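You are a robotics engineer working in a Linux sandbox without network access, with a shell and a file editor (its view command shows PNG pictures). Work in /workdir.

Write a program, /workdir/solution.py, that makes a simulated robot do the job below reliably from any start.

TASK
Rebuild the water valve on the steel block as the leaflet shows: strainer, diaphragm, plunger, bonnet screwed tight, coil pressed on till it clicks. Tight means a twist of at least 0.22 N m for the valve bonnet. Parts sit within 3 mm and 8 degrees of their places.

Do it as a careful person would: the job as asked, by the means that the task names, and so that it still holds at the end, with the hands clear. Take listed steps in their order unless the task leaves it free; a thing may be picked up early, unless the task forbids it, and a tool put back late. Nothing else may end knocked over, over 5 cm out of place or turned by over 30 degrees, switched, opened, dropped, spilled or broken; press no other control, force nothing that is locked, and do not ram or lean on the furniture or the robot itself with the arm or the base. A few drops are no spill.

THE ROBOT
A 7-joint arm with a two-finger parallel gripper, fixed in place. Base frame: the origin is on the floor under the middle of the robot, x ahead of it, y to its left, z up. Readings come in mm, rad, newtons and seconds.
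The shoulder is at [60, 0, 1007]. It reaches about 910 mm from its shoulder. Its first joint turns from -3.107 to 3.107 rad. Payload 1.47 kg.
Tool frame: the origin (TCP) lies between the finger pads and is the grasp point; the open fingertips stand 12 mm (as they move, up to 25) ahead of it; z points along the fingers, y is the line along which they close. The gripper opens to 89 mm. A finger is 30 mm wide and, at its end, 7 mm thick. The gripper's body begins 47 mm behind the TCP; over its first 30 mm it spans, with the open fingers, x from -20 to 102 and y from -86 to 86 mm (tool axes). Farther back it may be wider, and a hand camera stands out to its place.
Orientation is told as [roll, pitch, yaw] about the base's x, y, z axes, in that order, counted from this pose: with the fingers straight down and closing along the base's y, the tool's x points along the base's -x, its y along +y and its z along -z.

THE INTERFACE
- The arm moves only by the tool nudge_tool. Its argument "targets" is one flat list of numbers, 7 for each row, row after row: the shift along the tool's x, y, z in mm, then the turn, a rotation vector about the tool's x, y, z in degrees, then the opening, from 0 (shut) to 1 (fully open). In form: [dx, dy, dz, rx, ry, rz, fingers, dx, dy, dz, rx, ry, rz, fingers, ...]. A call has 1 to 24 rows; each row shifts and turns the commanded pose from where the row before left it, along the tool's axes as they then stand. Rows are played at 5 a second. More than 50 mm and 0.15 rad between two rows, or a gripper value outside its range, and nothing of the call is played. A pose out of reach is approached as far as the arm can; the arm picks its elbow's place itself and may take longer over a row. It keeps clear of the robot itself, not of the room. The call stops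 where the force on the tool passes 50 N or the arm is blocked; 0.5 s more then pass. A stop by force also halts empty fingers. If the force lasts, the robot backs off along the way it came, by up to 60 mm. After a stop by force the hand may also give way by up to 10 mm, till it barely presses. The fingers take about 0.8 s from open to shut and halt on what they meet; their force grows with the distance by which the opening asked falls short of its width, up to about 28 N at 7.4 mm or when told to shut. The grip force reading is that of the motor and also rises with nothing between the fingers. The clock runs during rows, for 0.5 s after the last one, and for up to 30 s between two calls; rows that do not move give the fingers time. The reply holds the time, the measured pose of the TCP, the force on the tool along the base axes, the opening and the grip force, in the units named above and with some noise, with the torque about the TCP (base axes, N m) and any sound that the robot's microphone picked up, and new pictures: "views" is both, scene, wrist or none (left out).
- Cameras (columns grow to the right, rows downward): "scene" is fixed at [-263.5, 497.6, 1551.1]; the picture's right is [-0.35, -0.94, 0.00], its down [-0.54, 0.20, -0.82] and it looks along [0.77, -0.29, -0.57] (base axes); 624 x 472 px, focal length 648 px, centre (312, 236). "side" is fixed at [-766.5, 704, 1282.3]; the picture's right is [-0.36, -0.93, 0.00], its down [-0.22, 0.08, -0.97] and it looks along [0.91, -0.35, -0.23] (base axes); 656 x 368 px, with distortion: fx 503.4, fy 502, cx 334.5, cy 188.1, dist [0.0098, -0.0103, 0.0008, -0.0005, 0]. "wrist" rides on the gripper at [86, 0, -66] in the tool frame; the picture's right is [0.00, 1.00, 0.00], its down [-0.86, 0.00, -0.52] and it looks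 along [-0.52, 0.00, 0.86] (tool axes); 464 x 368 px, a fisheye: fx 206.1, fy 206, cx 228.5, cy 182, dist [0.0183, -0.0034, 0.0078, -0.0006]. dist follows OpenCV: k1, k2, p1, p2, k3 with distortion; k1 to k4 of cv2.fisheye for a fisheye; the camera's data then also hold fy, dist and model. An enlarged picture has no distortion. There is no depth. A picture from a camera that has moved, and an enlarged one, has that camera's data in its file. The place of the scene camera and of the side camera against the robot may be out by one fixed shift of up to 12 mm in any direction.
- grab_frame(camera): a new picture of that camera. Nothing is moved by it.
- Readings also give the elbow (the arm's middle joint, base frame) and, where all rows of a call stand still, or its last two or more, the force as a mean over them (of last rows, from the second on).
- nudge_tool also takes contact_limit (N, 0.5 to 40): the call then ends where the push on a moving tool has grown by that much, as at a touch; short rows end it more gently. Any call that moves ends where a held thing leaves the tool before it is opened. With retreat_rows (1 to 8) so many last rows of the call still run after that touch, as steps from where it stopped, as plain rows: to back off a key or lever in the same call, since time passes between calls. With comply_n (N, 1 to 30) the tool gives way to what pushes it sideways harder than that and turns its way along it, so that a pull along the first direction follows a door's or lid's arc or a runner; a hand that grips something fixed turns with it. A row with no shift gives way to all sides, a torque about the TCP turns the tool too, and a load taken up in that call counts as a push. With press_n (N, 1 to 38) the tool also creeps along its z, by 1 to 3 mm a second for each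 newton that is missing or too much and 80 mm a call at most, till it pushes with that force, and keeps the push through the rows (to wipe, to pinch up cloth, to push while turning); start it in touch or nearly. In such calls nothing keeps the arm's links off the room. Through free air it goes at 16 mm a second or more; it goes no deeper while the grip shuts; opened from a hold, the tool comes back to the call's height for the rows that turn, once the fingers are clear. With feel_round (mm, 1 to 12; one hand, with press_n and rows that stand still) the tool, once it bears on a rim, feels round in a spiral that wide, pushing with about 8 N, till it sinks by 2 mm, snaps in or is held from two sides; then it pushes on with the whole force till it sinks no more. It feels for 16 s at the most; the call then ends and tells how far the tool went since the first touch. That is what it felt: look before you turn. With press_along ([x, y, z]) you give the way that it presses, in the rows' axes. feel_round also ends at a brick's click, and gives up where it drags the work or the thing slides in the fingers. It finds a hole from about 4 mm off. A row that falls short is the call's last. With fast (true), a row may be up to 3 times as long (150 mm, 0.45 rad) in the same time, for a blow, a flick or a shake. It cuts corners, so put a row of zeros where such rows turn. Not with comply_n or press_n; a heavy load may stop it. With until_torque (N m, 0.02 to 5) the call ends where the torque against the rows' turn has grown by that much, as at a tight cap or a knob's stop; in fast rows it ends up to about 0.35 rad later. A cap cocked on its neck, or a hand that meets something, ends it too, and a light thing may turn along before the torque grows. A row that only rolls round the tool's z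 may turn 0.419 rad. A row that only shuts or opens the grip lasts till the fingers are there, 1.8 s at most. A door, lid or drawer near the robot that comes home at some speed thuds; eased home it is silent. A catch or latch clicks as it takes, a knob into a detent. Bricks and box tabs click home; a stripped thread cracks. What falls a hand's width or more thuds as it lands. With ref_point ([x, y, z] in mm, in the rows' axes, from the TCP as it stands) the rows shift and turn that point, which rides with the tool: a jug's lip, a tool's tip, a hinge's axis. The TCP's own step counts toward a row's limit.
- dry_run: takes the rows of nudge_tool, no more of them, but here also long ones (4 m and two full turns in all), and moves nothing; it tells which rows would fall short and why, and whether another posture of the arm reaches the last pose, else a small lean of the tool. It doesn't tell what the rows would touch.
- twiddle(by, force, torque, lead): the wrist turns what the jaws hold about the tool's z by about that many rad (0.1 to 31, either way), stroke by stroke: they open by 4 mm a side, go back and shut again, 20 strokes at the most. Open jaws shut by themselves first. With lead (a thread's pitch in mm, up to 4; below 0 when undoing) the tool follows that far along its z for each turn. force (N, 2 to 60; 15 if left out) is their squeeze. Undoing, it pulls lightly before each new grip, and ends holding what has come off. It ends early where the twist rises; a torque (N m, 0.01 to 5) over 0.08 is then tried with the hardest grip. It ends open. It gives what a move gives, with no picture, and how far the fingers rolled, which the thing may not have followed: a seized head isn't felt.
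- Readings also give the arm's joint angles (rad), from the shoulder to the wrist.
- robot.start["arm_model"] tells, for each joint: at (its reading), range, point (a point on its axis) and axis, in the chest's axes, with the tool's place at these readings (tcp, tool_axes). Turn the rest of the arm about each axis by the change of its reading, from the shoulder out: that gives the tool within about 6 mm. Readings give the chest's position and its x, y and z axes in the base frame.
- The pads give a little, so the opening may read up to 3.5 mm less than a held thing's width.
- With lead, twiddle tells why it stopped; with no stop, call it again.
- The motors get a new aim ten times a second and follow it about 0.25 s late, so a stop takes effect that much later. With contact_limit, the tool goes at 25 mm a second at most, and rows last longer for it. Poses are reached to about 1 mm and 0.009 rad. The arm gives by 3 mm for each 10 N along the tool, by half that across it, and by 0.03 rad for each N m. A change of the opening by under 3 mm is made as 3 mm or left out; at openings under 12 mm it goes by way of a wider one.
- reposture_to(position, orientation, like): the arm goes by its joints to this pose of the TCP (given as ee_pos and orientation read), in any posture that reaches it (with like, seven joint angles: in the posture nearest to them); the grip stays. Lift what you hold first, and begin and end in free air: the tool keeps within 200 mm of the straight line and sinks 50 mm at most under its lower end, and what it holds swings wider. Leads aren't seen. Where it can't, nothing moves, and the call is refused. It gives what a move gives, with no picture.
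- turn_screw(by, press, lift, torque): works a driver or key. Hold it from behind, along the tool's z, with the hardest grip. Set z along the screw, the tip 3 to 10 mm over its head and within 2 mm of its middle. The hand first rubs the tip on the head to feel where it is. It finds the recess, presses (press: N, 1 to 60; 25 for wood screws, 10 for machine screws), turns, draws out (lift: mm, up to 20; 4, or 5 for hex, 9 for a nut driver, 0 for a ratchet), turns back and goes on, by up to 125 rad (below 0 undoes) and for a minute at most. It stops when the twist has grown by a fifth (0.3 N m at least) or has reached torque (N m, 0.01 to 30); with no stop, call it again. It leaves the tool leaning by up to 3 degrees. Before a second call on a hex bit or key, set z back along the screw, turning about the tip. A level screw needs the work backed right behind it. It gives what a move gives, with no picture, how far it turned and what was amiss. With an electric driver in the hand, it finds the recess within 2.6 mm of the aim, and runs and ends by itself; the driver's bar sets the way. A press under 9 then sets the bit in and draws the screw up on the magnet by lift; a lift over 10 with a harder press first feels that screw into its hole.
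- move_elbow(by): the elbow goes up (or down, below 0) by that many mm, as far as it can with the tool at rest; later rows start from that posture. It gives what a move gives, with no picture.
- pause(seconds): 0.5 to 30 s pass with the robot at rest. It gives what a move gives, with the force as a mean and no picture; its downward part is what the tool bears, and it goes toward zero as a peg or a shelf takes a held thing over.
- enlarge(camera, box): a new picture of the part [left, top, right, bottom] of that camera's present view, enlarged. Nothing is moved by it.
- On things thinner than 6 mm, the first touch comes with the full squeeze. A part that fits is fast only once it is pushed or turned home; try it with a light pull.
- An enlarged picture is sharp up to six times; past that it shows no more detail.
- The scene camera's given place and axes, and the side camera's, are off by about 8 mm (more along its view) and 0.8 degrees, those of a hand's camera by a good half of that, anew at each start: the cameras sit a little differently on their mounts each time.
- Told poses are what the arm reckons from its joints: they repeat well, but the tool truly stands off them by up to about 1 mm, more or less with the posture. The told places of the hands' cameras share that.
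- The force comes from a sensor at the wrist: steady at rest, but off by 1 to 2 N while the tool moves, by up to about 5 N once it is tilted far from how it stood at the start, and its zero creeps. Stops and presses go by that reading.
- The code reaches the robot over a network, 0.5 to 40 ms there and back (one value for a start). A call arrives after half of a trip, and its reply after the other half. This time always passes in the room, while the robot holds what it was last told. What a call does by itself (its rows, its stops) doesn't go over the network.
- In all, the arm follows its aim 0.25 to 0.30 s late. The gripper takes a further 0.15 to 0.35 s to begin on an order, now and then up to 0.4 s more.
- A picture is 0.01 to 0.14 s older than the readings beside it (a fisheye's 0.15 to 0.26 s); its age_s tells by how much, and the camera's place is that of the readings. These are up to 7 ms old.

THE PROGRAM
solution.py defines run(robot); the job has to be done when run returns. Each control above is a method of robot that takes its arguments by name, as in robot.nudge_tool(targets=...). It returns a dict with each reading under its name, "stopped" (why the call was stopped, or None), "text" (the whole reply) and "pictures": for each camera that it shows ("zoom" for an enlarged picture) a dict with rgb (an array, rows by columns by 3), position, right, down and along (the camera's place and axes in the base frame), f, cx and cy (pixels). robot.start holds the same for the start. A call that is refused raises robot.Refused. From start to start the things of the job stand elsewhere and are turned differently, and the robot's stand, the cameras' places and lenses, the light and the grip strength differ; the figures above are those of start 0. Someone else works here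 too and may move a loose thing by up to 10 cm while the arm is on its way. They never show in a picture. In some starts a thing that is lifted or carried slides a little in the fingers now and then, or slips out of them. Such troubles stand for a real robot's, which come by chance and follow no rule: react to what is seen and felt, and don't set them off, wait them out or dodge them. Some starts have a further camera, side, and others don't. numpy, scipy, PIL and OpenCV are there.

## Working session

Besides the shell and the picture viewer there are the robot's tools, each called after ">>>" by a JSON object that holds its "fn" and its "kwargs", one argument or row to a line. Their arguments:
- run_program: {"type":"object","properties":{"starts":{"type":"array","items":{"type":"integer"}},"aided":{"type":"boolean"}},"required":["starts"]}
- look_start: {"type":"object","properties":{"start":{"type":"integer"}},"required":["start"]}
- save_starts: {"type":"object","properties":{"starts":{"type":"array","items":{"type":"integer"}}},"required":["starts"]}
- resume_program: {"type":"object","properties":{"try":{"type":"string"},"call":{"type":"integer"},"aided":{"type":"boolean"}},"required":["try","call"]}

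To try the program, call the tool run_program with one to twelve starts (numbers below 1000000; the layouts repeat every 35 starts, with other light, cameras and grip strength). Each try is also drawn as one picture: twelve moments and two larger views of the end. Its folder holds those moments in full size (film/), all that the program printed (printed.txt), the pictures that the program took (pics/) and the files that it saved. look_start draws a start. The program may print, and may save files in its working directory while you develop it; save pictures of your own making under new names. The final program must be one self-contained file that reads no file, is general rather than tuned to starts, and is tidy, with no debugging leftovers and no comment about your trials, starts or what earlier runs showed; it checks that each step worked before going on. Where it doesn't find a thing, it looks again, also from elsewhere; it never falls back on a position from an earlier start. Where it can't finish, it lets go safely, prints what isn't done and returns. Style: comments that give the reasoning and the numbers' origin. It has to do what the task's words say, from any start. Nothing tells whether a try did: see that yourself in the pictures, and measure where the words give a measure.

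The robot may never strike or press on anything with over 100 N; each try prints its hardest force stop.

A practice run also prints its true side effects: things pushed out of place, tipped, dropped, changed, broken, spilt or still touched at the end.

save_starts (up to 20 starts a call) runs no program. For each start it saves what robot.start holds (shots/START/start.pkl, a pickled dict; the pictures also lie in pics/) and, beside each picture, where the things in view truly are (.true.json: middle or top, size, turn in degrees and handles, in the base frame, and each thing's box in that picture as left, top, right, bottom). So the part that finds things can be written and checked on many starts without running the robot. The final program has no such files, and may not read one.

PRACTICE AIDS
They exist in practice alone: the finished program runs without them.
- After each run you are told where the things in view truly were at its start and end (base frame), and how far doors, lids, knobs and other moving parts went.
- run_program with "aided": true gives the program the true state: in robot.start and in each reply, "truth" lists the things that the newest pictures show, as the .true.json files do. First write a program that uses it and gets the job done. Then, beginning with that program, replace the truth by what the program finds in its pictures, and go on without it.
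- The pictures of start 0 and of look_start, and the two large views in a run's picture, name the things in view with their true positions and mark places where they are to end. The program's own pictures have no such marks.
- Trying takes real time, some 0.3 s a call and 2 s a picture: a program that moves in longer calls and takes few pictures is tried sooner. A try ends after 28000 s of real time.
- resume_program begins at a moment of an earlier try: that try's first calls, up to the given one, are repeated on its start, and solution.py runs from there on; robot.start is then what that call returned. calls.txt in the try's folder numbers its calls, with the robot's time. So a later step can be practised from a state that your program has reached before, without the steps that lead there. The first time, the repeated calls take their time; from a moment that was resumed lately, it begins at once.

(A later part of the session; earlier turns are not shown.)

```bash
cd /workdir; cat src/4_arm.py src/5_bench.py
```

```text
# ---------------------------------------------------------------- the arm

class Joints:
    """The arm's own model, to know beforehand where its joints and links would go."""

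    def __init__(self, start):
        model = start["arm_model"]
        self.chest = pose_of(start["chest position"], np.array(start["chest axes"], float).T)
        self.at, self.limits = np.array(model["at"]), np.array(model["range"])
        self.points, self.axes = np.array(model["point"], float), unit(np.array(model["axis"], float))
        self.tool = pose_of(model["tcp"], np.array(model["tool_axes"], float).T)
        self.shoulder = carry(self.chest, self.points[0])
        self.span = norm(self.points[3] - self.points[1]) + norm(self.points[5] - self.points[3])

    def forward(self, angles):
        pose, points, axes = self.chest, [], []
        for point, axis, change in zip(self.points, self.axes, angles - self.at):
            points.append(carry(pose, point))
            axes.append(pose[:3, :3] @ axis)
            step = turn(*axis * change)
            step[:3, 3] = point - step[:3, :3] @ point
            pose = pose @ step
        return pose @ self.tool, np.array(points), np.array(axes)

    def solve(self, angles, goal):
        """The angles and joint places that give this pose with the least change, or None.

        Straight, the arm is neither exact nor stiff, so the last 3 mm of its span stay unused.
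        """
        for _ in range(25):
            tool, points, axes = self.forward(angles)
            # A turn counts as the way that it makes at 250 mm, the hand's length.
            error = np.r_[goal[:3, 3] - tool[:3, 3], 250 * cv2.Rodrigues(goal[:3, :3] @ tool[:3, :3].T)[0][:, 0]]
            if norm(error) < 1:
                return (angles, points) if norm(points[5] - points[1]) < self.span - 3 else None
            slopes = np.c_[np.cross(axes, tool[:3, 3] - points), 250 * axes].T
            change = slopes.T @ np.linalg.solve(slopes @ slopes.T + 25 * np.eye(6), error)
            angles = angles + change * min(1, 0.5 / np.abs(change).max())
        return None

    def allowed(self, angles):
        return (np.abs(angles - self.limits.mean(1)) < np.ptp(self.limits, axis=1) / 2 - 0.15).all()


def split(pose):
    """A tool pose as its yaw and the tilt (a rotation vector in the base's axes) that follows the yaw."""
    x, y, z, w = Rotation.from_matrix(pose[:3, :3] @ FINGERS_DOWN).as_quat()
    yaw = 2 * np.arctan2(z, w)
    return yaw, rotvec(pose @ inv(tool_pose((0, 0, 0), yaw)))


def tool_pose(position, yaw, tilt=(0, 0, 0)):
    return shift(*position) @ turn(*tilt) @ turn(z=yaw) @ pose_of((0, 0, 0), FINGERS_DOWN)


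def between(start, goal, step=35.0, swing=0.14, long_way=False):
    """Poses along the straight line to the goal, at most step mm and swing rad apart."""
    (yaw, tilt), (last_yaw, last_tilt) = split(start), split(goal)
    way, spin = goal[:3, 3] - start[:3, 3], wrap(last_yaw - yaw)
    spin -= 2 * np.pi * np.sign(spin) * long_way
    count = int(max(norm(way) / step, (abs(spin) + norm(last_tilt - tilt)) / swing)) + 1
    return [tool_pose(start[:3, 3] + t * way, yaw + t * spin, tilt + t * (last_tilt - tilt))
            for t in np.arange(1, count + 1) / count]


class Arm:
    """The robot's controls in terms of poses."""

    def __init__(self, robot):
        self.robot, self.joints = robot, Joints(robot.start)
        self.mend, self.heard = np.eye(4), ""
        self.read(robot.start)
        self.lens = View(robot.start["pictures"]["wrist"])
        self.mount = inv(self.tool) @ self.lens.told
        self.aim, self.opening = self.tool, min(self.width, FULL_OPENING)

    def read(self, reply):
        axes = Rotation.from_euler("xyz", reply["orientation"]).as_matrix() @ FINGERS_DOWN
        self.tool, self.angles = pose_of(reply["ee_pos"], axes), np.array(reply["joint angles"])
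        self.width, self.torque = reply["width"], np.array(reply["ft_torque"])
        self.heard += str(reply.get("heard") or "")
        return reply["stopped"]

    def play(self, poses, **limits):
        """Goes through the poses. Returns why the arm stopped early, or None."""
        for first in range(0, len(poses), 24):
            rows = []
            for pose in poses[first:first + 24]:
                # The robot rounds each row's shift to 0.1 mm; what that leaves out goes into the next row.
                step = inv(self.aim) @ pose
                shifts, turns = np.round(step[:3, 3], 1), np.round(rotvec(step) / DEG, 2)
                self.aim = self.aim @ nudged([*shifts, *turns * DEG])
                rows += [*shifts, *turns, self.opening / FULL_OPENING]
            stopped = self.read(self.robot.nudge_tool(targets=[float(x) for x in rows], **limits))
            if stopped:
                self.aim = self.tool
                return stopped
        return None

    def move(self, poses):
        """A move through free air that ends at rest, so that readings and pictures agree."""
        stopped = self.play(poses + poses[-1:] * 2)
        if stopped:
            raise Upset(f"the move was stopped ({stopped})")
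        # Rows count from the robot's own aim. Beyond its usual error, that aim is not where ours is.
        gap = inv(self.aim) @ self.tool
        if norm(gap[:3, 3]) > 1.5 or norm(rotvec(gap)) > 0.012:
            self.aim = self.tool

    def feel(self, *goals, force, step=2.0):
        """Creeps through the goals till the push has grown by force. Returns whether it did."""
        poses = [pose for a, b in zip((self.aim, *goals), goals) for pose in between(a, b, step)]
        stopped = self.play(poses, contact_limit=force)
        if stopped and "as much as was asked" not in stopped:
            raise Upset(f"the move was stopped ({stopped})")
        return bool(stopped)

    def raise_elbow(self):
        """Loops of the hand let the elbow drift sideways, and joints 1 and 3 towards their ends."""
        if abs(self.angles[2]) > 0.45 and abs(self.angles[1]) > 0.25:
            with suppress(self.robot.Refused):
                self.read(self.robot.move_elbow(by=150))
            self.move([self.aim])

    def back_off(self, distance):
        """Draws the hand back along the fingers, as far of the distance as the arm reaches."""
        poses = between(self.aim, self.aim @ shift(z=-distance), 6)
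        self.move([self.aim] + [pose for pose in poses if self.joints.solve(self.angles, pose)])

    def corrected(self, goal):
        """The aim that brings the tool, as it now stands off its aim, to the goal."""
        return shift(*self.aim[:3, 3] - self.tool[:3, 3]) @ goal

    def set_opening(self, opening):
        self.opening = float(np.clip(opening, 0, FULL_OPENING))
        self.play([self.aim])

    def view(self, picture):
        return View(picture, self.mend, Thing("fingers", finger_boxes(self.width) + HAND_BOXES[:1], pose=self.tool))

    def look(self):
        return self.view(self.robot.grab_frame(camera="wrist")["pictures"]["wrist"])

    def zoom(self, point, radius):
        """An enlarged picture of what lies within radius of the point."""
        camera = self.tool @ self.mount @ self.mend
        middle = self.lens.project(np.asarray(point), camera)
        half = np.clip(self.lens.focal[0] * radius / norm(point - camera[:3, 3]), 24, 125)
        middle = np.clip(middle, half, self.lens.size - half)
        box = [int(x) for x in (*middle - half, *middle + half)]
        return self.view(self.robot.enlarge(camera="wrist", box=box)["pictures"]["zoom"])


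# ---------------------------------------------------------------- the bench

OVERVIEW = 335.0  # TCP over the table at which the fingertips clear a standing A3 leaflet
SURE = 0.55  # share of its edges that must show for a thing to count as found: chance gives up to a third
SEEN = 0.42  # the share for a thing that is partly hidden, or whose shiny walls drown its edges


def lean_out(shoulder, point, angle):
    """The turn that points a downward tool away from the robot by angle: it gains reach."""
    return turn(*np.cross(unit((point - shoulder) * (1, 1, 0)), UP) * angle)


class Bench:
    """What stands where, how it is found, and how the hand gets about without touching it."""

    def __init__(self, robot):
        self.robot, self.arm = robot, Arm(robot)
        self.body, self.board, self.parts = valve_body(), parts_board(), valve_parts()
        self.table = self.leaflet = self.clutter = self.lost_at = None
        self.fitted, self.valve_lost = [], False  # the parts that sit in the valve; whether it has gone
        # The part in the fingers, and its pose in the tool's frame: now, and when it was gripped or last slid.
        self.held = self.in_hand = self.as_gripped = self.taken_from = None

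    # Getting about

    def things(self, *but):
        everything = [self.body, self.board, self.leaflet, *self.parts]
        return [thing for thing in everything if thing and thing.pose is not None and thing not in but]

    def distance(self, points, *but):
        """From each point to the nearest thing; what is held does not count."""
        gaps = [points[..., 2] - self.table] + [thing.distance(points) for thing in self.things(self.held, *but)]
        if self.clutter is not None:
            gaps.append(self.clutter.query(points, distance_upper_bound=150)[0] - 25)
        return np.min(gaps, axis=0)

    def clearance(self, poses, opening, *but, load=np.zeros((0, 3))):
        """The hand's least distance from everything at each pose, with a load given in the tool's frame."""
        skin = np.vstack([hand_skin(opening), load])
        return self.distance(np.array([carry(pose, skin) for pose in poses]), *but).min(1)

    def links_clear(self, places):
        """Forearm and wrist are 70 mm thick at most, counted from the line through their joints."""
        forearm = places[3] + np.linspace(0, 1, 8)[:, None] * (places[5] - places[3])
        return self.distance(forearm).min() > 70 and self.distance(places[6:]).min() > 50

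    def reachable(self, pose, angles=None):
        """The joint angles at a pose if the arm can hold it, whichever way the wrist rolls there."""
        solved = self.arm.joints.solve(self.arm.angles if angles is None else angles, pose)
        if solved is None:
            return None
        angles = np.r_[solved[0][:6], wrap(solved[0][6])]
        return angles if self.arm.joints.allowed(angles) and self.links_clear(solved[1]) else None

    def drawn_in(self, pose):
        """The pose, brought nearer to the robot as far as it must be to be reached."""
        inward = unit((self.arm.joints.shoulder - pose[:3, 3]) * (1, 1, 0))
        for mm in range(0, 200, 15):
            if self.arm.joints.solve(self.arm.angles, shift(*inward * mm) @ pose):
                return shift(*inward * (mm + 10 * (mm > 0))) @ pose
        return pose

    def passable(self, poses):
        angles, joints = self.arm.angles, self.arm.joints
        free = False  # the arm may start close to a joint's end, but must not go back there
        for pose in poses:
            solved = joints.solve(angles, pose)
            if solved is None or not self.links_clear(solved[1]) or free and not joints.allowed(solved[0]):
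                return False
            angles, free = solved[0], joints.allowed(solved[0])
        return free

    def load(self):
        return carry(self.in_hand, self.held.skin) if self.held else np.zeros((0, 3))

    def headroom(self, pose):
        """How far the hand and its load are above the tallest of the things that may be pushed into their way."""
        tops = [self.table + part.height + BOARD_FLOOR for part in self.parts if part is not self.held]
        tops += [carry(part.pose, part.skin)[:, 2].max() for part in self.fitted]
        return carry(pose, np.vstack([hand_skin(self.arm.width), self.load()]))[:, 2].min() - max(tops)

    def route(self, goal):
        """The legs of the lowest clear way to the goal (up, across, down), or None. Low, as a part may drop."""
        start, opening, load = self.arm.aim, self.arm.width, self.load()
        here, there = self.clearance([start, goal], opening, load=load)
        if there < 2 or self.reachable(goal) is None:
            return None
        margin, rooms = min(15, here - 1, there - 1), (self.headroom(start), self.headroom(goal))
        levels = [5, 20, max(*rooms, 35), 70, 130, OVERVIEW - 95]
        if norm((goal - start)[:2, 3]) < 20 and norm(rotvec(inv(start) @ goal)) < 0.4:
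            levels.insert(0, min(rooms))  # a small correction needs no climb
        for level in levels:
            raised = [self.drawn_in(shift(z=level - room) @ pose) if level > room + 0.5 else pose
                      for pose, room in zip((start, goal), rooms)]
            stops = [start, *raised, goal]
            for long_way in False, True:
                legs = [between(stops[i], stops[i + 1], long_way=long_way and i == 1) for i in range(3)]
                fine = [between(stops[i], stops[i + 1], 12, 0.1, long_way and i == 1) for i in range(3)]
                if self.passable(sum(legs, [])):
                    if self.clearance(sum(fine, []), opening, load=load).min() > margin:
                        return legs
                    break
        return None

    def travel(self, goal):
        """Goes to the goal. Returns False, unmoved, if there is no clear way."""
        arm, legs = self.arm, self.route(goal)
        if legs is None:
            return False
        for leg in legs:
            if leg is legs[2] and self.headroom(goal) < -1 and leg[-1][2, 3] < arm.aim[2, 3] - 1:
                if arm.feel(goal, force=8, step=5):
                    raise Upset("the hand met something on its way down")
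                arm.move([goal])
            elif norm((leg[-1] - arm.aim)[:3, 3]) > 0.1 or norm(rotvec(inv(arm.aim) @ leg[-1])) > 0.001:
                arm.move(leg)
        if self.headroom(goal) > 0 and not self.held:
            arm.raise_elbow()
        return True

    def viewpoint(self, point, distance, roll, lean=0.0):
        """A tool pose that shows the point clear of the fingers. roll is about the last joint's angle."""
        shoulder = self.arm.joints.shoulder
        pose = lean_out(shoulder, point, lean) @ tool_pose((0, 0, 0), heading(point - shoulder) - np.pi - roll)
        # The picture is free from 20 degrees behind the tool's z to the fingers at 40: aim at the middle.
        seen = CAMERA_AT + distance * np.array([-np.sin(10 * DEG), 0, np.cos(10 * DEG)])
        return self.drawn_in(shift(*point - carry(pose, seen)) @ pose)

    def rolls(self):
        """Rolls of the wrist to look with: the present one first, then ever more different ones."""
        now = np.clip(self.arm.angles[6], -2.5, 2.5)
        return [now] + sorted(np.linspace(-2.4, 2.4, 5), key=lambda roll: abs(abs(roll - now) - 1.8))

    # Finding the board, the block and the leaflet

    def locate_board(self):
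        """From the start's pictures, else from a sweep of the hand round the robot."""
        arm, pictures = self.arm, self.robot.start["pictures"]
        views = [View(pictures[name]) for name in ("wrist", "scene", "side") if name in pictures]
        shoulder = arm.joints.shoulder
        first = heading(arm.tool[:3, 3] - shoulder)
        height = max(arm.tool[2, 3], shoulder[2]) + 90
        for swing in 0, 0.5, 1.0, 0.4, -0.2, -0.7, -1.2, None:
            for view in views:
                self.board.pose = find_board(view)
                if self.board.pose is not None and norm(self.board.pose[:3, 3] - shoulder) < 1000:
                    self.table = self.board.pose[2, 3]
                    return
            if swing is not None:
                arm.move(between(arm.aim, shift(z=height - arm.aim[2, 3]) @ arm.aim))
                place = np.r_[carry(turn(z=first + swing), np.array([420, 0, 0]))[:2] + shoulder[:2], height]
                roll = np.clip(arm.angles[6], -1.8, 1.8)
                arm.move(between(arm.aim, tool_pose(place, first + swing - np.pi - roll)))
                views = [arm.look(), View(self.robot.grab_frame(camera="scene")["pictures"]["scene"])]
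        raise GiveUp("the parts board is nowhere to be seen")

    def overview(self, point):
        """Two stereo pairs, facing opposite ways, from high over the point."""
        arm, pairs = self.arm, []
        rise = self.table + OVERVIEW - arm.aim[2, 3]
        if rise > 0 and self.leaflet is None:
            arm.move(between(arm.aim, self.drawn_in(shift(z=rise) @ arm.aim)))
        for roll in sorted((-np.pi / 2, np.pi / 2), key=lambda r: abs(r - arm.angles[6])):
            pose = self.viewpoint(np.r_[point[:2], self.table], 400, roll)
            if self.travel(self.drawn_in(shift(z=self.table + OVERVIEW - pose[2, 3]) @ pose)):
                first = arm.look()
                inward = unit((arm.joints.shoulder - arm.aim[:3, 3]) * (1, 1, 0))
                arm.move(between(arm.aim, shift(*35 * inward) @ arm.aim))
                pairs.append((first, arm.look()))
        return pairs

    def map_obstacles(self, pairs):
        """Whatever stands taller than the valve's own things is to be kept clear of."""
        points = np.vstack([np.zeros((0, 3))] + [stereo_points(*pair) for pair in pairs])
        points = points[(points[:, 2] > self.table + 20) & (points[:, 2] < self.table + OVERVIEW - 60)]
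        for thing in self.body, self.board:
            if thing.pose is not None:
                aside = norm((points - thing.pose[:3, 3])[:, :2], axis=1)
                points = points[(thing.distance(points) > 25) & (aside > 90)]
        self.leaflet = leaning_sheet(points, self.table, self.board.pose[:3, 3])
        points = points[points[:, 2] > self.table + 75]
        if self.leaflet:
            points = points[self.leaflet.distance(points) > 15]
        if len(points):  # a lone point is a mismatch
            points = points[cKDTree(points).query_ball_point(points, 25, return_length=True) > 4]
        self.clutter = cKDTree(points) if len(points) else None

    def lookouts(self, point):
        """Overviews from over the point, and then from further round it."""
        for offset in (0, 0), (0, 200), (150, 0), (0, -200), (-150, 0):
            yield self.overview(point[:2] + offset)

    def find_body(self, views):
        """Searches the table for the steel block and checks the best finds from above. Returns its pose or None."""
        stances, found = [turn(z=yaw) for yaw in circle(48)[:24]], []
        for view in views:
            cells = np.r_[view.eye[:2], self.table] + grid(490, 140)
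            cells = cells[view.inside(view.project(cells), 20)]
            cells = cells[norm(cells - self.arm.joints.shoulder, axis=1) < 950]
            for _, guess in search(view, self.body, stances, cells, 70, 7)[:3]:
                for flip in 0, np.pi:  # the block alone looks the same both ways round
                    found.append(fit([view], self.body, guess @ turn(z=flip), [8, 8, 12, .01, .01, .08], 8))
        for guess, _ in sorted(found, key=lambda entry: -entry[1])[:4]:
            height = self.arm.tool[2, 3] + 66 - guess[2, 3]
            if self.travel(self.viewpoint(guess[:3, 3], height, self.rolls()[0])):
                view = self.arm.zoom(guess[:3, 3], 130)
                pose, share = max((self.refit_body(view, guess @ turn(z=flip)) for flip in (0, np.pi)),
                                  key=lambda entry: entry[1])
                if share > SURE:
                    return shift(*pose[:3, 3]) @ turn(z=heading(pose[:3, 0]))
        return None

    def refit_body(self, view, guess):
        """The body's pose in one view, from a guess that may be some 20 mm out."""
        stances = [pose_of((0, 0, dz), guess[:3, :3]) @ turn(z=yaw) for dz in (-12, 0, 12) for yaw in (-.04, 0, .04)]
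        others = self.things(self.body, self.board, *self.fitted)
        for _, guess in search(view, self.body, stances, [guess[:3, 3]], 27, 3, others):
            return fit([view], self.body, guess, [8, 8, 8, .012, .012, .05], 4, others)
        return guess, 0.0

    def calibrate(self):
        """Finds how the camera really sits on the hand: the block must be in one place from all sides.

        Rolling the wrist shows the camera's place across the tool, leaning it the place along it.
        """
        arm, body, matches = self.arm, self.body, []
        middle = carry(body.pose, np.array([-10, 0, 40]))
        side = np.sign(arm.angles[6]) or 1
        for roll, lean, distance in ((2.3, 0, 210), (1.5, 28, 170), (0.5, 0, 160), (-0.5, 28, 170),
                                     (-1.4, 14, 200), (-2.3, 0, 165)):
            if self.travel(self.viewpoint(middle, distance, side * roll, lean * DEG)):
                view = arm.zoom(middle, 80)
                pose, share = self.refit_body(view, body.pose)
                if share < SEEN:
                    raise Upset("the valve is not where it was")
                matches.append(Match(view, body, pose, 1.5))
        if len(matches) < 4:
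            raise Upset("there are too few clear views of the valve")

        def misses(values):
            return [match.misses(body.pose @ nudged(values[:6]), nudged(values[6:])) for match in matches]

        # The block lies flat on the table; the mount is good to some 8 mm and half a degree.
        doubt, values = np.array([20, 20, 20, 1e-4, 1e-4, .05, 8, 8, 8, .015, .015, .015]), np.zeros(12)
        for noise in 40, 10, 3, 2:
            values = adjust(lambda v: np.concatenate(misses(v)), doubt, values, noise)
        # The arm's own error leaves up to 1 mm between the views; twice that means that the block was moved.
        if any(np.percentile(np.abs(px), 75) > 2 * m.view.scale(middle) for px, m in zip(misses(values), matches)):
            raise Upset("the views of the valve do not agree")
        body.pose = body.pose @ nudged(values[:6])
        arm.mend[:] = arm.mend @ nudged(values[6:])
        self.table = self.board.pose[2, 3] = body.pose[2, 3]

    def get_bearings(self):
        self.arm.set_opening(FULL_OPENING)
        if self.board.pose is None:
            self.locate_board()
        pairs, self.body.pose = [], None
        for fresh in self.lookouts(self.board.pose[:3, 3]):
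            pairs += fresh
            for first, _ in fresh:  # seen from straight above, the board tells the table's height better
                pose = find_board(first)
                if pose is not None and norm(pose[:2, 3] - self.board.pose[:2, 3]) < 150:
                    self.board.pose, self.table = pose, pose[2, 3]
            self.map_obstacles(pairs)
            self.body.pose = self.find_body([first for first, _ in fresh])
            if self.body.pose is not None:
                self.calibrate()
                return self.map_obstacles(pairs)
        raise GiveUp("the valve on its steel block is nowhere to be seen")
```

```bash
cd /workdir; cat src/6_finder.py src/7_hands.py
```

```text
# ---------------------------------------------------------------- finding the parts

def level_frame(pose):
    """The frame of a lying part: z along its axis, y level, x downward."""
    y = unit(np.cross(UP, pose[:3, 2]))
    return pose_of(pose[:3, 3], np.c_[np.cross(y, pose[:3, 2]), y, pose[:3, 2]])


def is_lying(pose):
    return abs(pose[2, 2]) < 0.8


class Finder(Bench):
    """Finds and measures the parts: loose, in the fingers, and in the valve."""

    def loose(self):
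        return [part for part in self.parts if part not in self.fitted and part is not self.held]

    def ground(self, point):
        """The height of what lies under a point: the board's floor, the valve's foot, the block or the table."""
        for thing, slab in (self.board, 0), (self.body, 1), (self.body, 0):
            box, (x, y, _) = thing.solids[slab], carry(inv(thing.pose), point)
            if box.low[0] < x < box.high[0] and box.low[1] < y < box.high[1]:
                return self.table + box.high[2]
        return self.table

    def fit_resting(self, view, part, guess, reach):
        """Fits a part that keeps its stance and its height: that fixes its distance from one camera."""
        others = self.things(part, self.board, self.body)
        if is_lying(guess):
            return fit([view], part, guess, [.5, 3, 3, .15, .04, .3], reach, others, level_frame(guess))
        return fit([view], part, guess, [3, 3, .3, .015, .015, .1], reach, others)

    def turn_key(self, view, part, pose, others=()):
        """The pose turned about the part's axis to where its tab or terminal shows best."""
        stances = [pose_of((0, 0, 0), pose[:3, :3]) @ spin for spin in part.spins(4)]
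        for _, best in search(view, part.key, stances, [pose[:3, 3]], 0.4, 0.8, others) if part.repeat else []:
            return best
        return pose

    def measure(self, part, guess):
        """A close look at a loose part within 8 mm of the guess. Returns its pose and share."""
        middle = part.middle(guess)
        view = self.arm.zoom(middle, part.size + 16)
        others = self.things(part, self.board, self.body)
        yaws = (-.2, -.1, 0, .1, .2) if is_lying(guess) else (0,)
        stances = [turn(z=yaw) @ shift(*-middle) @ guess @ spin for yaw in yaws for spin in part.spins(20)]
        tries = [self.fit_resting(view, part, pose, 1.5)
                 for _, pose in [(0, guess)] + search(view, part, stances, [middle], 8, 1, others)]
        pose, share = max(tries, key=lambda entry: entry[1])
        if part.repeat:
            pose, share = self.fit_resting(view, part, self.turn_key(view, part, pose, others), 1.0)
        return pose, share

    def cells_for(self, part, view, centre):
        """The squares of ground, 35 mm wide, on which the view may show the part."""
        cells = np.r_[centre[:2], self.table] + grid(175, 35)
        cells = cells[view.inside(view.project(cells)) & (norm(cells - self.arm.joints.shoulder, axis=1) < 900)]
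        if part.colour:
            side = int(45 * view.scale(centre))
            amount = cv2.boxFilter(view.colour(part.colour).astype(np.float32), -1, (side, side))
            u, v = np.clip(view.project(cells + 15 * UP), 0, view.size - 1).astype(int).T
            cells = cells[amount[v, u] > 0.005]
        return [np.r_[cell[:2], height] for cell in cells
                for height in {self.ground(cell + corner) for corner in grid(35, 35)}]

    def hunt(self, part, view, centre):
        """Searches a wide view for a part in every stance, and checks the best finds close up."""
        cells, others = self.cells_for(part, view, centre), self.things(part, self.board)
        best, most = None, SEEN
        for tip in (0, *part.tips):
            finds = []
            step = 2.5 if part.size < 25 else 3.5
            for score, pose in search(view, part, part.stances(tip), cells, 17.5, step, others)[:12]:
                skin, middle = carry(pose, part.skin), part.middle(pose)
                stands = abs(skin[:, 2].min() - self.ground(middle)) < 2
                if stands and all(other.distance(skin).min() > -3 for other in others):
                    pose, share = self.fit_resting(view, part, pose, 2.5)
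                    doubts = 0.1 * sum(norm(middle - place) < 10 for place in part.mirages)
                    finds.append((score + share - doubts, doubts, pose))
            checked = []
            for worth, doubts, pose in sorted(finds, key=lambda entry: -entry[0]):
                if worth > 0.6 and len(checked) < 3 and all(norm(pose[:3, 3] - place) > 6 for place in checked):
                    checked.append(pose[:3, 3])
                    pose, share = self.measure(part, pose)
                    if share - doubts > most:
                        best, most = pose, share - doubts
                    if most > 0.65:  # no chance match of edges is that good
                        return best
        return best

    def survey_from(self, centre, roll):
        """Checks every loose part in view and hunts for the missing ones. Returns False if it cannot look."""
        if not self.travel(self.viewpoint(centre, 280, roll)):
            return False
        view = self.arm.zoom(centre, 185)
        board = find_board(view, self.table)
        self.board.pose = self.board.pose if board is None else board
        for part in self.loose():
            if part.pose is not None and view.inside(view.project(part.middle()), 20):
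                pose, share = self.fit_resting(view, part, part.pose, 1.5)
                if share < SURE:
                    pose, share = self.measure(part, part.pose)
                part.pose = pose if share > SEEN else None
        # The plunger's rings would match the bigger parts too, so those are ruled out first.
        for part in sorted(self.loose(), key=lambda part: (not part.colour, -part.size)):
            if part.pose is None:
                part.pose = self.hunt(part, view, centre)
        return True

    def survey(self, part):
        """Looks from more and more places till the part is found."""
        board, body = self.board.pose[:3, 3], self.body.pose[:3, 3]
        last = board if part.pose is None and self.lost_at is None else self.lost_at
        last = np.r_[(part.middle() if part.pose is not None else last)[:2], self.table]
        first = board if norm(last - board) < 130 else last
        wider = [(board + body) / 2 + carry(turn(z=angle), np.array([240, 0, 0])) for angle in circle(6)]
        for count, centre in enumerate([first, first, board, body, (board + body) / 2, *wider]):
            for roll in self.rolls()[count % 2:]:
                if self.survey_from(centre, roll):
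                    break
            if part.pose is not None and (count or all(other.pose is not None for other in self.loose())):
                return
        raise Upset(f"the {part.name} is nowhere to be seen")

    def track_body(self, radius=80):
        """Measures the valve afresh in this posture of the arm, whose own small errors then cancel."""
        view, others = self.arm.zoom(self.body.pose[:3, 3] + 30 * UP, radius), self.things(self.body, self.board)
        pose, share = fit([view], self.body, self.body.pose, [1.5, 1.5, .3, 0, 0, .01], 2.5, others)
        if share < SURE:
            moved, better = self.refit_body(view, self.body.pose)
            if better > share + 0.1:
                # Sliding it along the line of sight onto the table takes out what one view cannot tell.
                ray = moved[:3, 3] - view.eye
                moved = shift(*ray * (self.table - moved[2, 3]) / ray[2]) @ moved
                pose, share = fit([view], self.body, moved, [1.5, 1.5, .3, .005, .005, .01], 2.5, others)
        if share < SEEN:
            self.valve_lost = True
            raise Upset("the valve is not where it was")
        self.move_body(pose)

    def refind_body(self):
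        for fresh in self.lookouts(self.body.pose[:3, 3]):
            pose = self.find_body([first for first, _ in fresh])
            if pose is not None:
                self.valve_lost = False
                self.move_body(pose)
                return self.track_body(130)
        raise GiveUp("the valve on its steel block is nowhere to be seen")

    def move_body(self, pose):
        """The block stays flat on the table, and what is fitted goes with it."""
        pose = shift(*pose[:2, 3], self.table) @ turn(z=heading(pose[:3, 0]))
        for part in self.fitted:
            part.pose = pose @ inv(self.body.pose) @ part.pose
        self.body.pose = pose

    def see_in_hand(self):
        """Measures how the held part sits between the pads.

        One camera tells little along its line of sight. So the part is taken to be as it was gripped,
        unless its picture has clearly changed as it would by sliding down the pads and swinging about y.
        """
        arm, part = self.arm, self.held
        guess = arm.tool @ self.as_gripped
        view = arm.zoom(part.middle(guess), part.size + 16)
        across = unit(np.cross(arm.tool[:3, 1], -UP))
        down = np.cross(across, arm.tool[:3, 1])
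        pads = pose_of(carry(arm.tool, (fingertip(arm.width) - 8) * UP), np.c_[across, arm.tool[:3, 1], down])
        others, spin = self.things(part, self.board, self.body), 0.05 if part.repeat > np.pi else 0.01
        pose, share = fit([view], part, guess, [.6, 1, .3, .008, .012, spin], 1.5, others, pads)
        stances = [turn(*pads[:3, 1] * swing * DEG) @ shift(*-pads[:3, 3]) @ guess for swing in range(-28, 29, 4)]
        plane = np.array([0.15 * across, down, pads[:3, 1]])  # 2 mm up to 18 mm down, and 1.5 mm across
        for _, slid in search(view, part, stances, [pads[:3, 3] + 8 * down], 10.5, 1, others, plane):
            slid, better = fit([view], part, slid, [.4, 1, 2, .008, .05, spin], 1.5, others, pads)
            change = norm(view.project(carry(slid, part.skin)) - view.project(carry(pose, part.skin)), axis=1)
            if better > share + 0.08 and change.mean() > view.scale(pads[:3, 3]):
                pose, share, self.as_gripped = slid, better, inv(arm.tool) @ slid
        if share < 0.3 or arm.width < EMPTY:
            raise Upset(f"the {part.name} is not as it was in the fingers")
        part.pose, self.in_hand = pose, inv(arm.tool) @ pose

    def seated(self, part, seat):
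        """Whether the part is at this pose in the body's frame, judged from two sides.

        If it is found near there, its pose is kept either way.
        """
        arm, views = self.arm, []
        part.pose = self.body.pose @ seat
        for roll in self.rolls():
            # One view from above and a slanting one, which tells the height.
            lean, distance = (25 * DEG, 150) if views else (0, 170)
            if len(views) < 2 and self.travel(self.viewpoint(part.middle(), distance, roll, lean)):
                before = self.body.pose
                self.track_body(95)
                for view in views:  # the earlier view keeps its place against the valve
                    view.told = self.body.pose @ inv(before) @ view.told
                views.append(arm.zoom(part.middle(self.body.pose @ seat), part.size + 12))
        if len(views) < 2:
            raise Upset(f"there is no clear view of the {part.name}")
        home, others = self.body.pose @ seat, self.things(part, self.board)
        guesses = [shift(z=rise) @ self.turn_key(views[0], part, home, others) for rise in (0, 3, 7)]
        tries = [fit(views, part, guess, [2, 2, 2, .06, .06, .1], 2.5, others) for guess in guesses]
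        pose, share = max(tries, key=lambda entry: entry[1])
        part.pose, self.lost_at = pose if share > SEEN else None, home[:3, 3]
        off = inv(home) @ pose
        x, y, z = part.middle(off) - part.middle(np.eye(4))
        askew = max(tilt_of(off), abs(wrap(heading(off[:3, 0]), part.repeat)) if part.repeat else 0)
        # Two thirds of the task's 3 mm and 8 degrees; the rest is left for the error of measuring.
        return share > SEEN and np.hypot(x, y) < 2 and -3 < z < 2 and askew < 5.3 * DEG
# ---------------------------------------------------------------- handling

LEANS = np.array([0, 9, -9, 16, -16, 24, -24]) * DEG  # of the hand against a part's axis, to gain reach
STEEPEST = 62 * DEG  # a hand tilted further over the table would touch it with the box on its back
HOVER = 7.0  # between a carried part and what it is to meet


def top_grip(part, spin, lean):
    """The tool's pose in the part's frame. Leaning lowers one end of the pads, so they hold higher up."""
    width, height, ahead = part.grip
    axes = turn(z=spin) @ pose_of((0, 0, 0), FINGERS_DOWN) @ turn(y=lean)
    return shift(z=height + 12 * np.tan(abs(lean))) @ axes @ shift(-ahead, 0, -fingertip(width))


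def stand_off(part, in_hand):
    """How far the hand draws back from a grip to have the part 12 mm past its fingertips, in full view."""
    return fingertip(0) + 12 - carry(in_hand, part.skin)[:, 2].min()


def grip_spins(part):
    """The tab is held by its flats, the coil clear of its terminal, a round part any way."""
    if part.repeat == np.pi:
        return circle(2)
    if part.repeat:
        return np.array([-90, -70, -110, 90, 70, 110]) * DEG
    return circle(18)


class Hands(Finder):
    """Takes parts up and puts them down."""

    def take(self, part, pose, width):
        """Grips the part with the tool at this pose, after a last look at it from just above."""
        arm = self.arm
        opening = self.opening_for(part, pose, width)
        arm.set_opening(max(opening, arm.opening))
        if not self.travel(self.standing_off(part, pose)):
            raise Upset(f"there is no clear way to the {part.name}")
        arm.set_opening(opening)
        found, share = self.measure(part, part.pose)
        if share < SEEN - 0.07:
            part.mirages.append(part.middle())
            self.lost_at, part.pose = part.middle(), None
            raise Upset(f"the {part.name} is not where it was")
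        # The fingers follow the part's axis, and its turn about it only where they hold it by its key.
        change = wrap(heading(found[:3, 2]) - heading(part.pose[:3, 2])) if is_lying(found) else 0.0
        if part.repeat and not is_lying(found):
            change = wrap(heading(found[:3, 0]) - heading(part.pose[:3, 0]), part.repeat)
        pose = shift(*part.middle(found)[:2]) @ turn(z=change) @ shift(*-part.middle()[:2]) @ pose
        part.pose = found
        if abs(change) > 20 * DEG or self.clearance([pose], opening, part)[0] < 0.5:
            raise Upset(f"the {part.name} has moved")
        above = pose @ shift(z=-0.8 * norm(pose[:3, 3] - arm.aim[:3, 3]))
        if arm.feel(arm.corrected(above), arm.corrected(pose), force=5, step=3):
            if norm(arm.tool[:3, 3] - pose[:3, 3]) > 2.5:
                raise Upset(f"the fingers met something beside the {part.name}")
            arm.move([shift(z=1) @ arm.aim])  # that was the ground, a little higher than it looked
        self.shut_on(part, width)
        self.held, self.in_hand = part, inv(arm.tool) @ found
        self.in_hand[1, 3] -= part.middle(self.in_hand)[1]  # the fingers have centred it
        if part.soft:  # it flattens along the tool's y, so its own y is taken to lie that way
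            self.in_hand = self.in_hand @ turn(z=heading(self.in_hand[1, :2]) - np.pi / 2)
            part.squeeze = arm.width / width
        self.as_gripped, self.taken_from = self.in_hand, part.middle()
        self.lift()

    def shut_on(self, part, width):
        """The full grip: in a lighter one, a part that touches a rim swings round unfelt."""
        self.arm.set_opening(0)
        # The pads' give hides up to 3.5 mm of the width.
        if not max(0.35 * width if part.soft else width - 4.5, EMPTY) < self.arm.width < width + 2:
            raise Upset(f"the fingers did not get the {part.name}")

    def opening_for(self, part, pose, width):
        """Up to 9 mm of room a side, less where a neighbour is nearer than that."""
        way = [pose @ shift(z=-back) for back in (0, 12, 25)]
        return max((width + 2 * room for room in (9, 6, 4)),
                   key=lambda opening: min(self.clearance(way, opening, part).min(), (opening - width) / 2 + 3))

    def standing_off(self, part, pose):
        return pose @ shift(z=-stand_off(part, inv(pose) @ part.pose))

    def lift(self):
        """Straight up till the held part is clear of the ground, or of the valve if it was in it."""
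        arm, part = self.arm, self.held
        base = carry(arm.tool @ self.in_hand, part.skin)[:, 2].min()
        in_valve = norm((part.middle(arm.tool @ self.in_hand) - (self.body.pose @ part.seat)[:3, 3])[:2]) < 25
        rise = self.table + part.mouth + HOVER - base if in_valve else self.table + BOARD_RIM + 12 - base
        if rise > 0:
            arm.move(between(arm.aim, shift(z=rise) @ arm.aim, 8))

    def let_go(self, room=6.0):
        """Opens the fingers by so much a side and draws them back past the part."""
        arm, part = self.arm, self.held
        part.pose, width = arm.tool @ self.in_hand, arm.width / part.squeeze
        self.held, part.squeeze = None, 1.0
        arm.set_opening(width + 2 * room + 1)
        arm.back_off(stand_off(part, self.in_hand))

    def placings(self, part, in_hand):
        """The spins of the part at its seat for which the hand is in reach and clear, least roll first."""
        home = self.body.pose @ part.seat
        rise = shift(z=part.mouth + HOVER - part.seat[2, 3])
        spins = np.arange(0, 2 * np.pi - 0.01, part.repeat or 20 * DEG)
        poses = [(spin, home @ turn(z=spin) @ inv(in_hand)) for spin in spins]
        for spin, pose in sorted(poses, key=lambda entry: norm(rotvec(inv(self.arm.aim) @ entry[1]))):
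            gaps = self.clearance([pose, rise @ pose], part.grip[0] + 13, part)
            stops = rise @ pose, pose, pose @ shift(z=-min(stand_off(part, in_hand), 30))
            if gaps[0] > 0.5 and gaps[1] > 5 and all(self.reachable(stop) is not None for stop in stops):
                yield spin

    def pick(self, part):
        """Takes an upright part from above, with the least lean that suits both here and the valve."""
        width, options = part.grip[0], []
        upright = shift(*part.pose[:3, 3]) @ turn(z=heading(part.pose[:3, 0]))
        upright = part.pose if tilt_of(part.pose) > 4 * DEG else upright
        for lean in LEANS:
            for rank, spin in enumerate(grip_spins(part)):
                pose = upright @ top_grip(part, spin, lean)
                gap = self.clearance([pose @ shift(z=-back) for back in (0, 15, 30)], width + 10, part).min()
                detour = 0.5 * rank if part.repeat else 0.3 * norm(rotvec(inv(self.arm.aim) @ pose))
                if gap > 1:
                    options.append((min(gap, 8) - abs(lean) / DEG / 3 - detour, pose))
        for _, pose in sorted(options, key=lambda entry: -entry[0]):
            if self.reachable(pose) is not None and self.route(self.standing_off(part, pose)):
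                if next(self.placings(part, inv(pose) @ upright), None) is not None:
                    return self.take(part, pose, width)
        raise Upset(f"there is no room to take the {part.name}")

    def side_grips(self, part):
        """(worth, tool pose, width) for the grips from which a toppled part can be set upright.

        The fingers close across the axis, and lean over the part's top end: what they lean now,
        they need not tilt later. The camera is on that side, so that tilting takes it up, not down.
        """
        tip, ground = tilt_of(part.pose), self.ground(part.middle())
        bearings = [heading(part.pose[:3, 2])] if is_lying(part.pose) else circle(8)
        skin = carry(part.pose, part.skin)
        for (width, low, high), bearing, lean in product(part.waists, bearings, np.arange(0, 45, 5) * DEG):
            left = max(0, tip - lean - STEEPEST)  # the lean with which it would be set down
            if left > part.rights and is_lying(part.pose):
                continue
            waist = carry(part.pose, np.linspace(low, high, 20)[:, None] * UP)
            fingers = np.vstack([box.surface(3.0) for box in finger_boxes(width + 3)[::5]])
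            upright = turn(z=bearing) @ turn(y=left - tip) @ turn(z=-bearing)
            axes = turn(z=bearing) @ turn(y=lean) @ turn(z=np.pi) @ pose_of((0, 0, 0), FINGERS_DOWN)
            for along in range(-24, 25, 2):
                pose = shift(*waist.mean(0)) @ axes @ shift(along, 0, 10 - fingertip(width))
                pose = pose @ shift(z=min(0, carry(pose, fingers)[:, 2].min() - ground - 1.5) / np.cos(lean))
                x, _, z = carry(inv(pose), waist).T
                held = np.mean((np.abs(x) < PAD_HALF - 1) & (z < fingertip(width) - 1.5)) * (high - low)
                spare = carry(upright @ pose, fingers)[:, 2].min() - carry(upright, skin)[:, 2].min()
                if held > 2.5 and spare > 1.5 and part.distance(carry(pose, fingers)).min() > 1:
                    yield min(held, 16) + min(spare, 4) - left / DEG / 3, pose, width

    def stand_up(self, part):
        """Turns a toppled part upright; one that is upside down goes onto its side first."""
        for _, pose, width in sorted(self.side_grips(part), key=lambda entry: -entry[0]):
            way = [pose @ shift(z=-back) for back in (0, 15, 30)]
            if self.clearance(way, width + 8, part).min() > 0.8 and self.reachable(pose) is not None:
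                if self.route(self.standing_off(part, pose)):
                    self.take(part, pose, width)
                    self.see_in_hand()
                    return self.put_down()
        raise Upset(f"there is no room to take the toppled {part.name}")

    def free_spots(self):
        """Where the held part came from, unless that was the valve, and the most open places on the board."""
        spots = [self.taken_from] if self.body.distance(self.taken_from) > 15 else []
        floor = grid(70, 10)
        floor = carry(self.board.pose, floor[np.abs(floor[:, 1]) < 40] + (BOARD_FLOOR + 10) * UP)
        room = np.min([thing.distance(floor) for thing in self.things(self.held, self.board)], axis=0)
        for spot in floor[np.argsort(-room)]:
            if len(spots) < 8 and all(norm((spot - other)[:2]) > 25 for other in spots):
                spots.append(spot)
        return spots

    def put_down(self):
        """Sets the held part on a free spot, as upright as the hand can tilt, and lets go."""
        arm, part, spots = self.arm, self.held, self.free_spots()
        # The tilt of the hand that would right it. The other way, the camera allows 30 degrees only.
        slant = max(wrap(np.arctan2(self.in_hand[0, 2], -self.in_hand[2, 2]) - 1) + 1, -30 * DEG)
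        opening = arm.width / part.squeeze + 13
        for most in STEEPEST, STEEPEST - 5 * DEG, STEEPEST - 12 * DEG, 0:
            options = []
            for (rank, spot), yaw in product(enumerate(spots), circle(12)):
                axes = turn(z=yaw) @ pose_of((0, 0, 0), FINGERS_DOWN) @ turn(y=np.clip(slant, -most, most))
                pose = shift(*spot[:2], self.ground(spot)) @ part.resting(axes @ self.in_hand) @ inv(self.in_hand)
                way = [shift(z=10) @ pose @ shift(z=-back) for back in (0, 30, 60)]
                gap = min(self.clearance(way, opening).min(),
                          self.distance(carry(way[0] @ self.in_hand, part.skin)).min())
                if gap > 6 and self.clearance([pose], opening)[0] > 0.8:
                    options.append((norm(rotvec(inv(arm.aim) @ pose)) + 0.3 * rank, pose))
            for _, pose in sorted(options, key=lambda entry: entry[0]):
                if all(self.reachable(pose @ shift(z=-back)) is not None for back in (0, 60)):
                    if self.travel(shift(z=20) @ pose):
                        arm.feel(*[arm.corrected(shift(z=z) @ pose) for z in (6, -4)], force=3, step=1.5)
                        self.let_go()
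                        self.lost_at = part.middle()
                        part.pose = shift(*self.lost_at[:2], self.ground(self.lost_at)) @ part.stances(0)[0]
                        return
        raise Upset(f"there is no room to put the {part.name} down")
```

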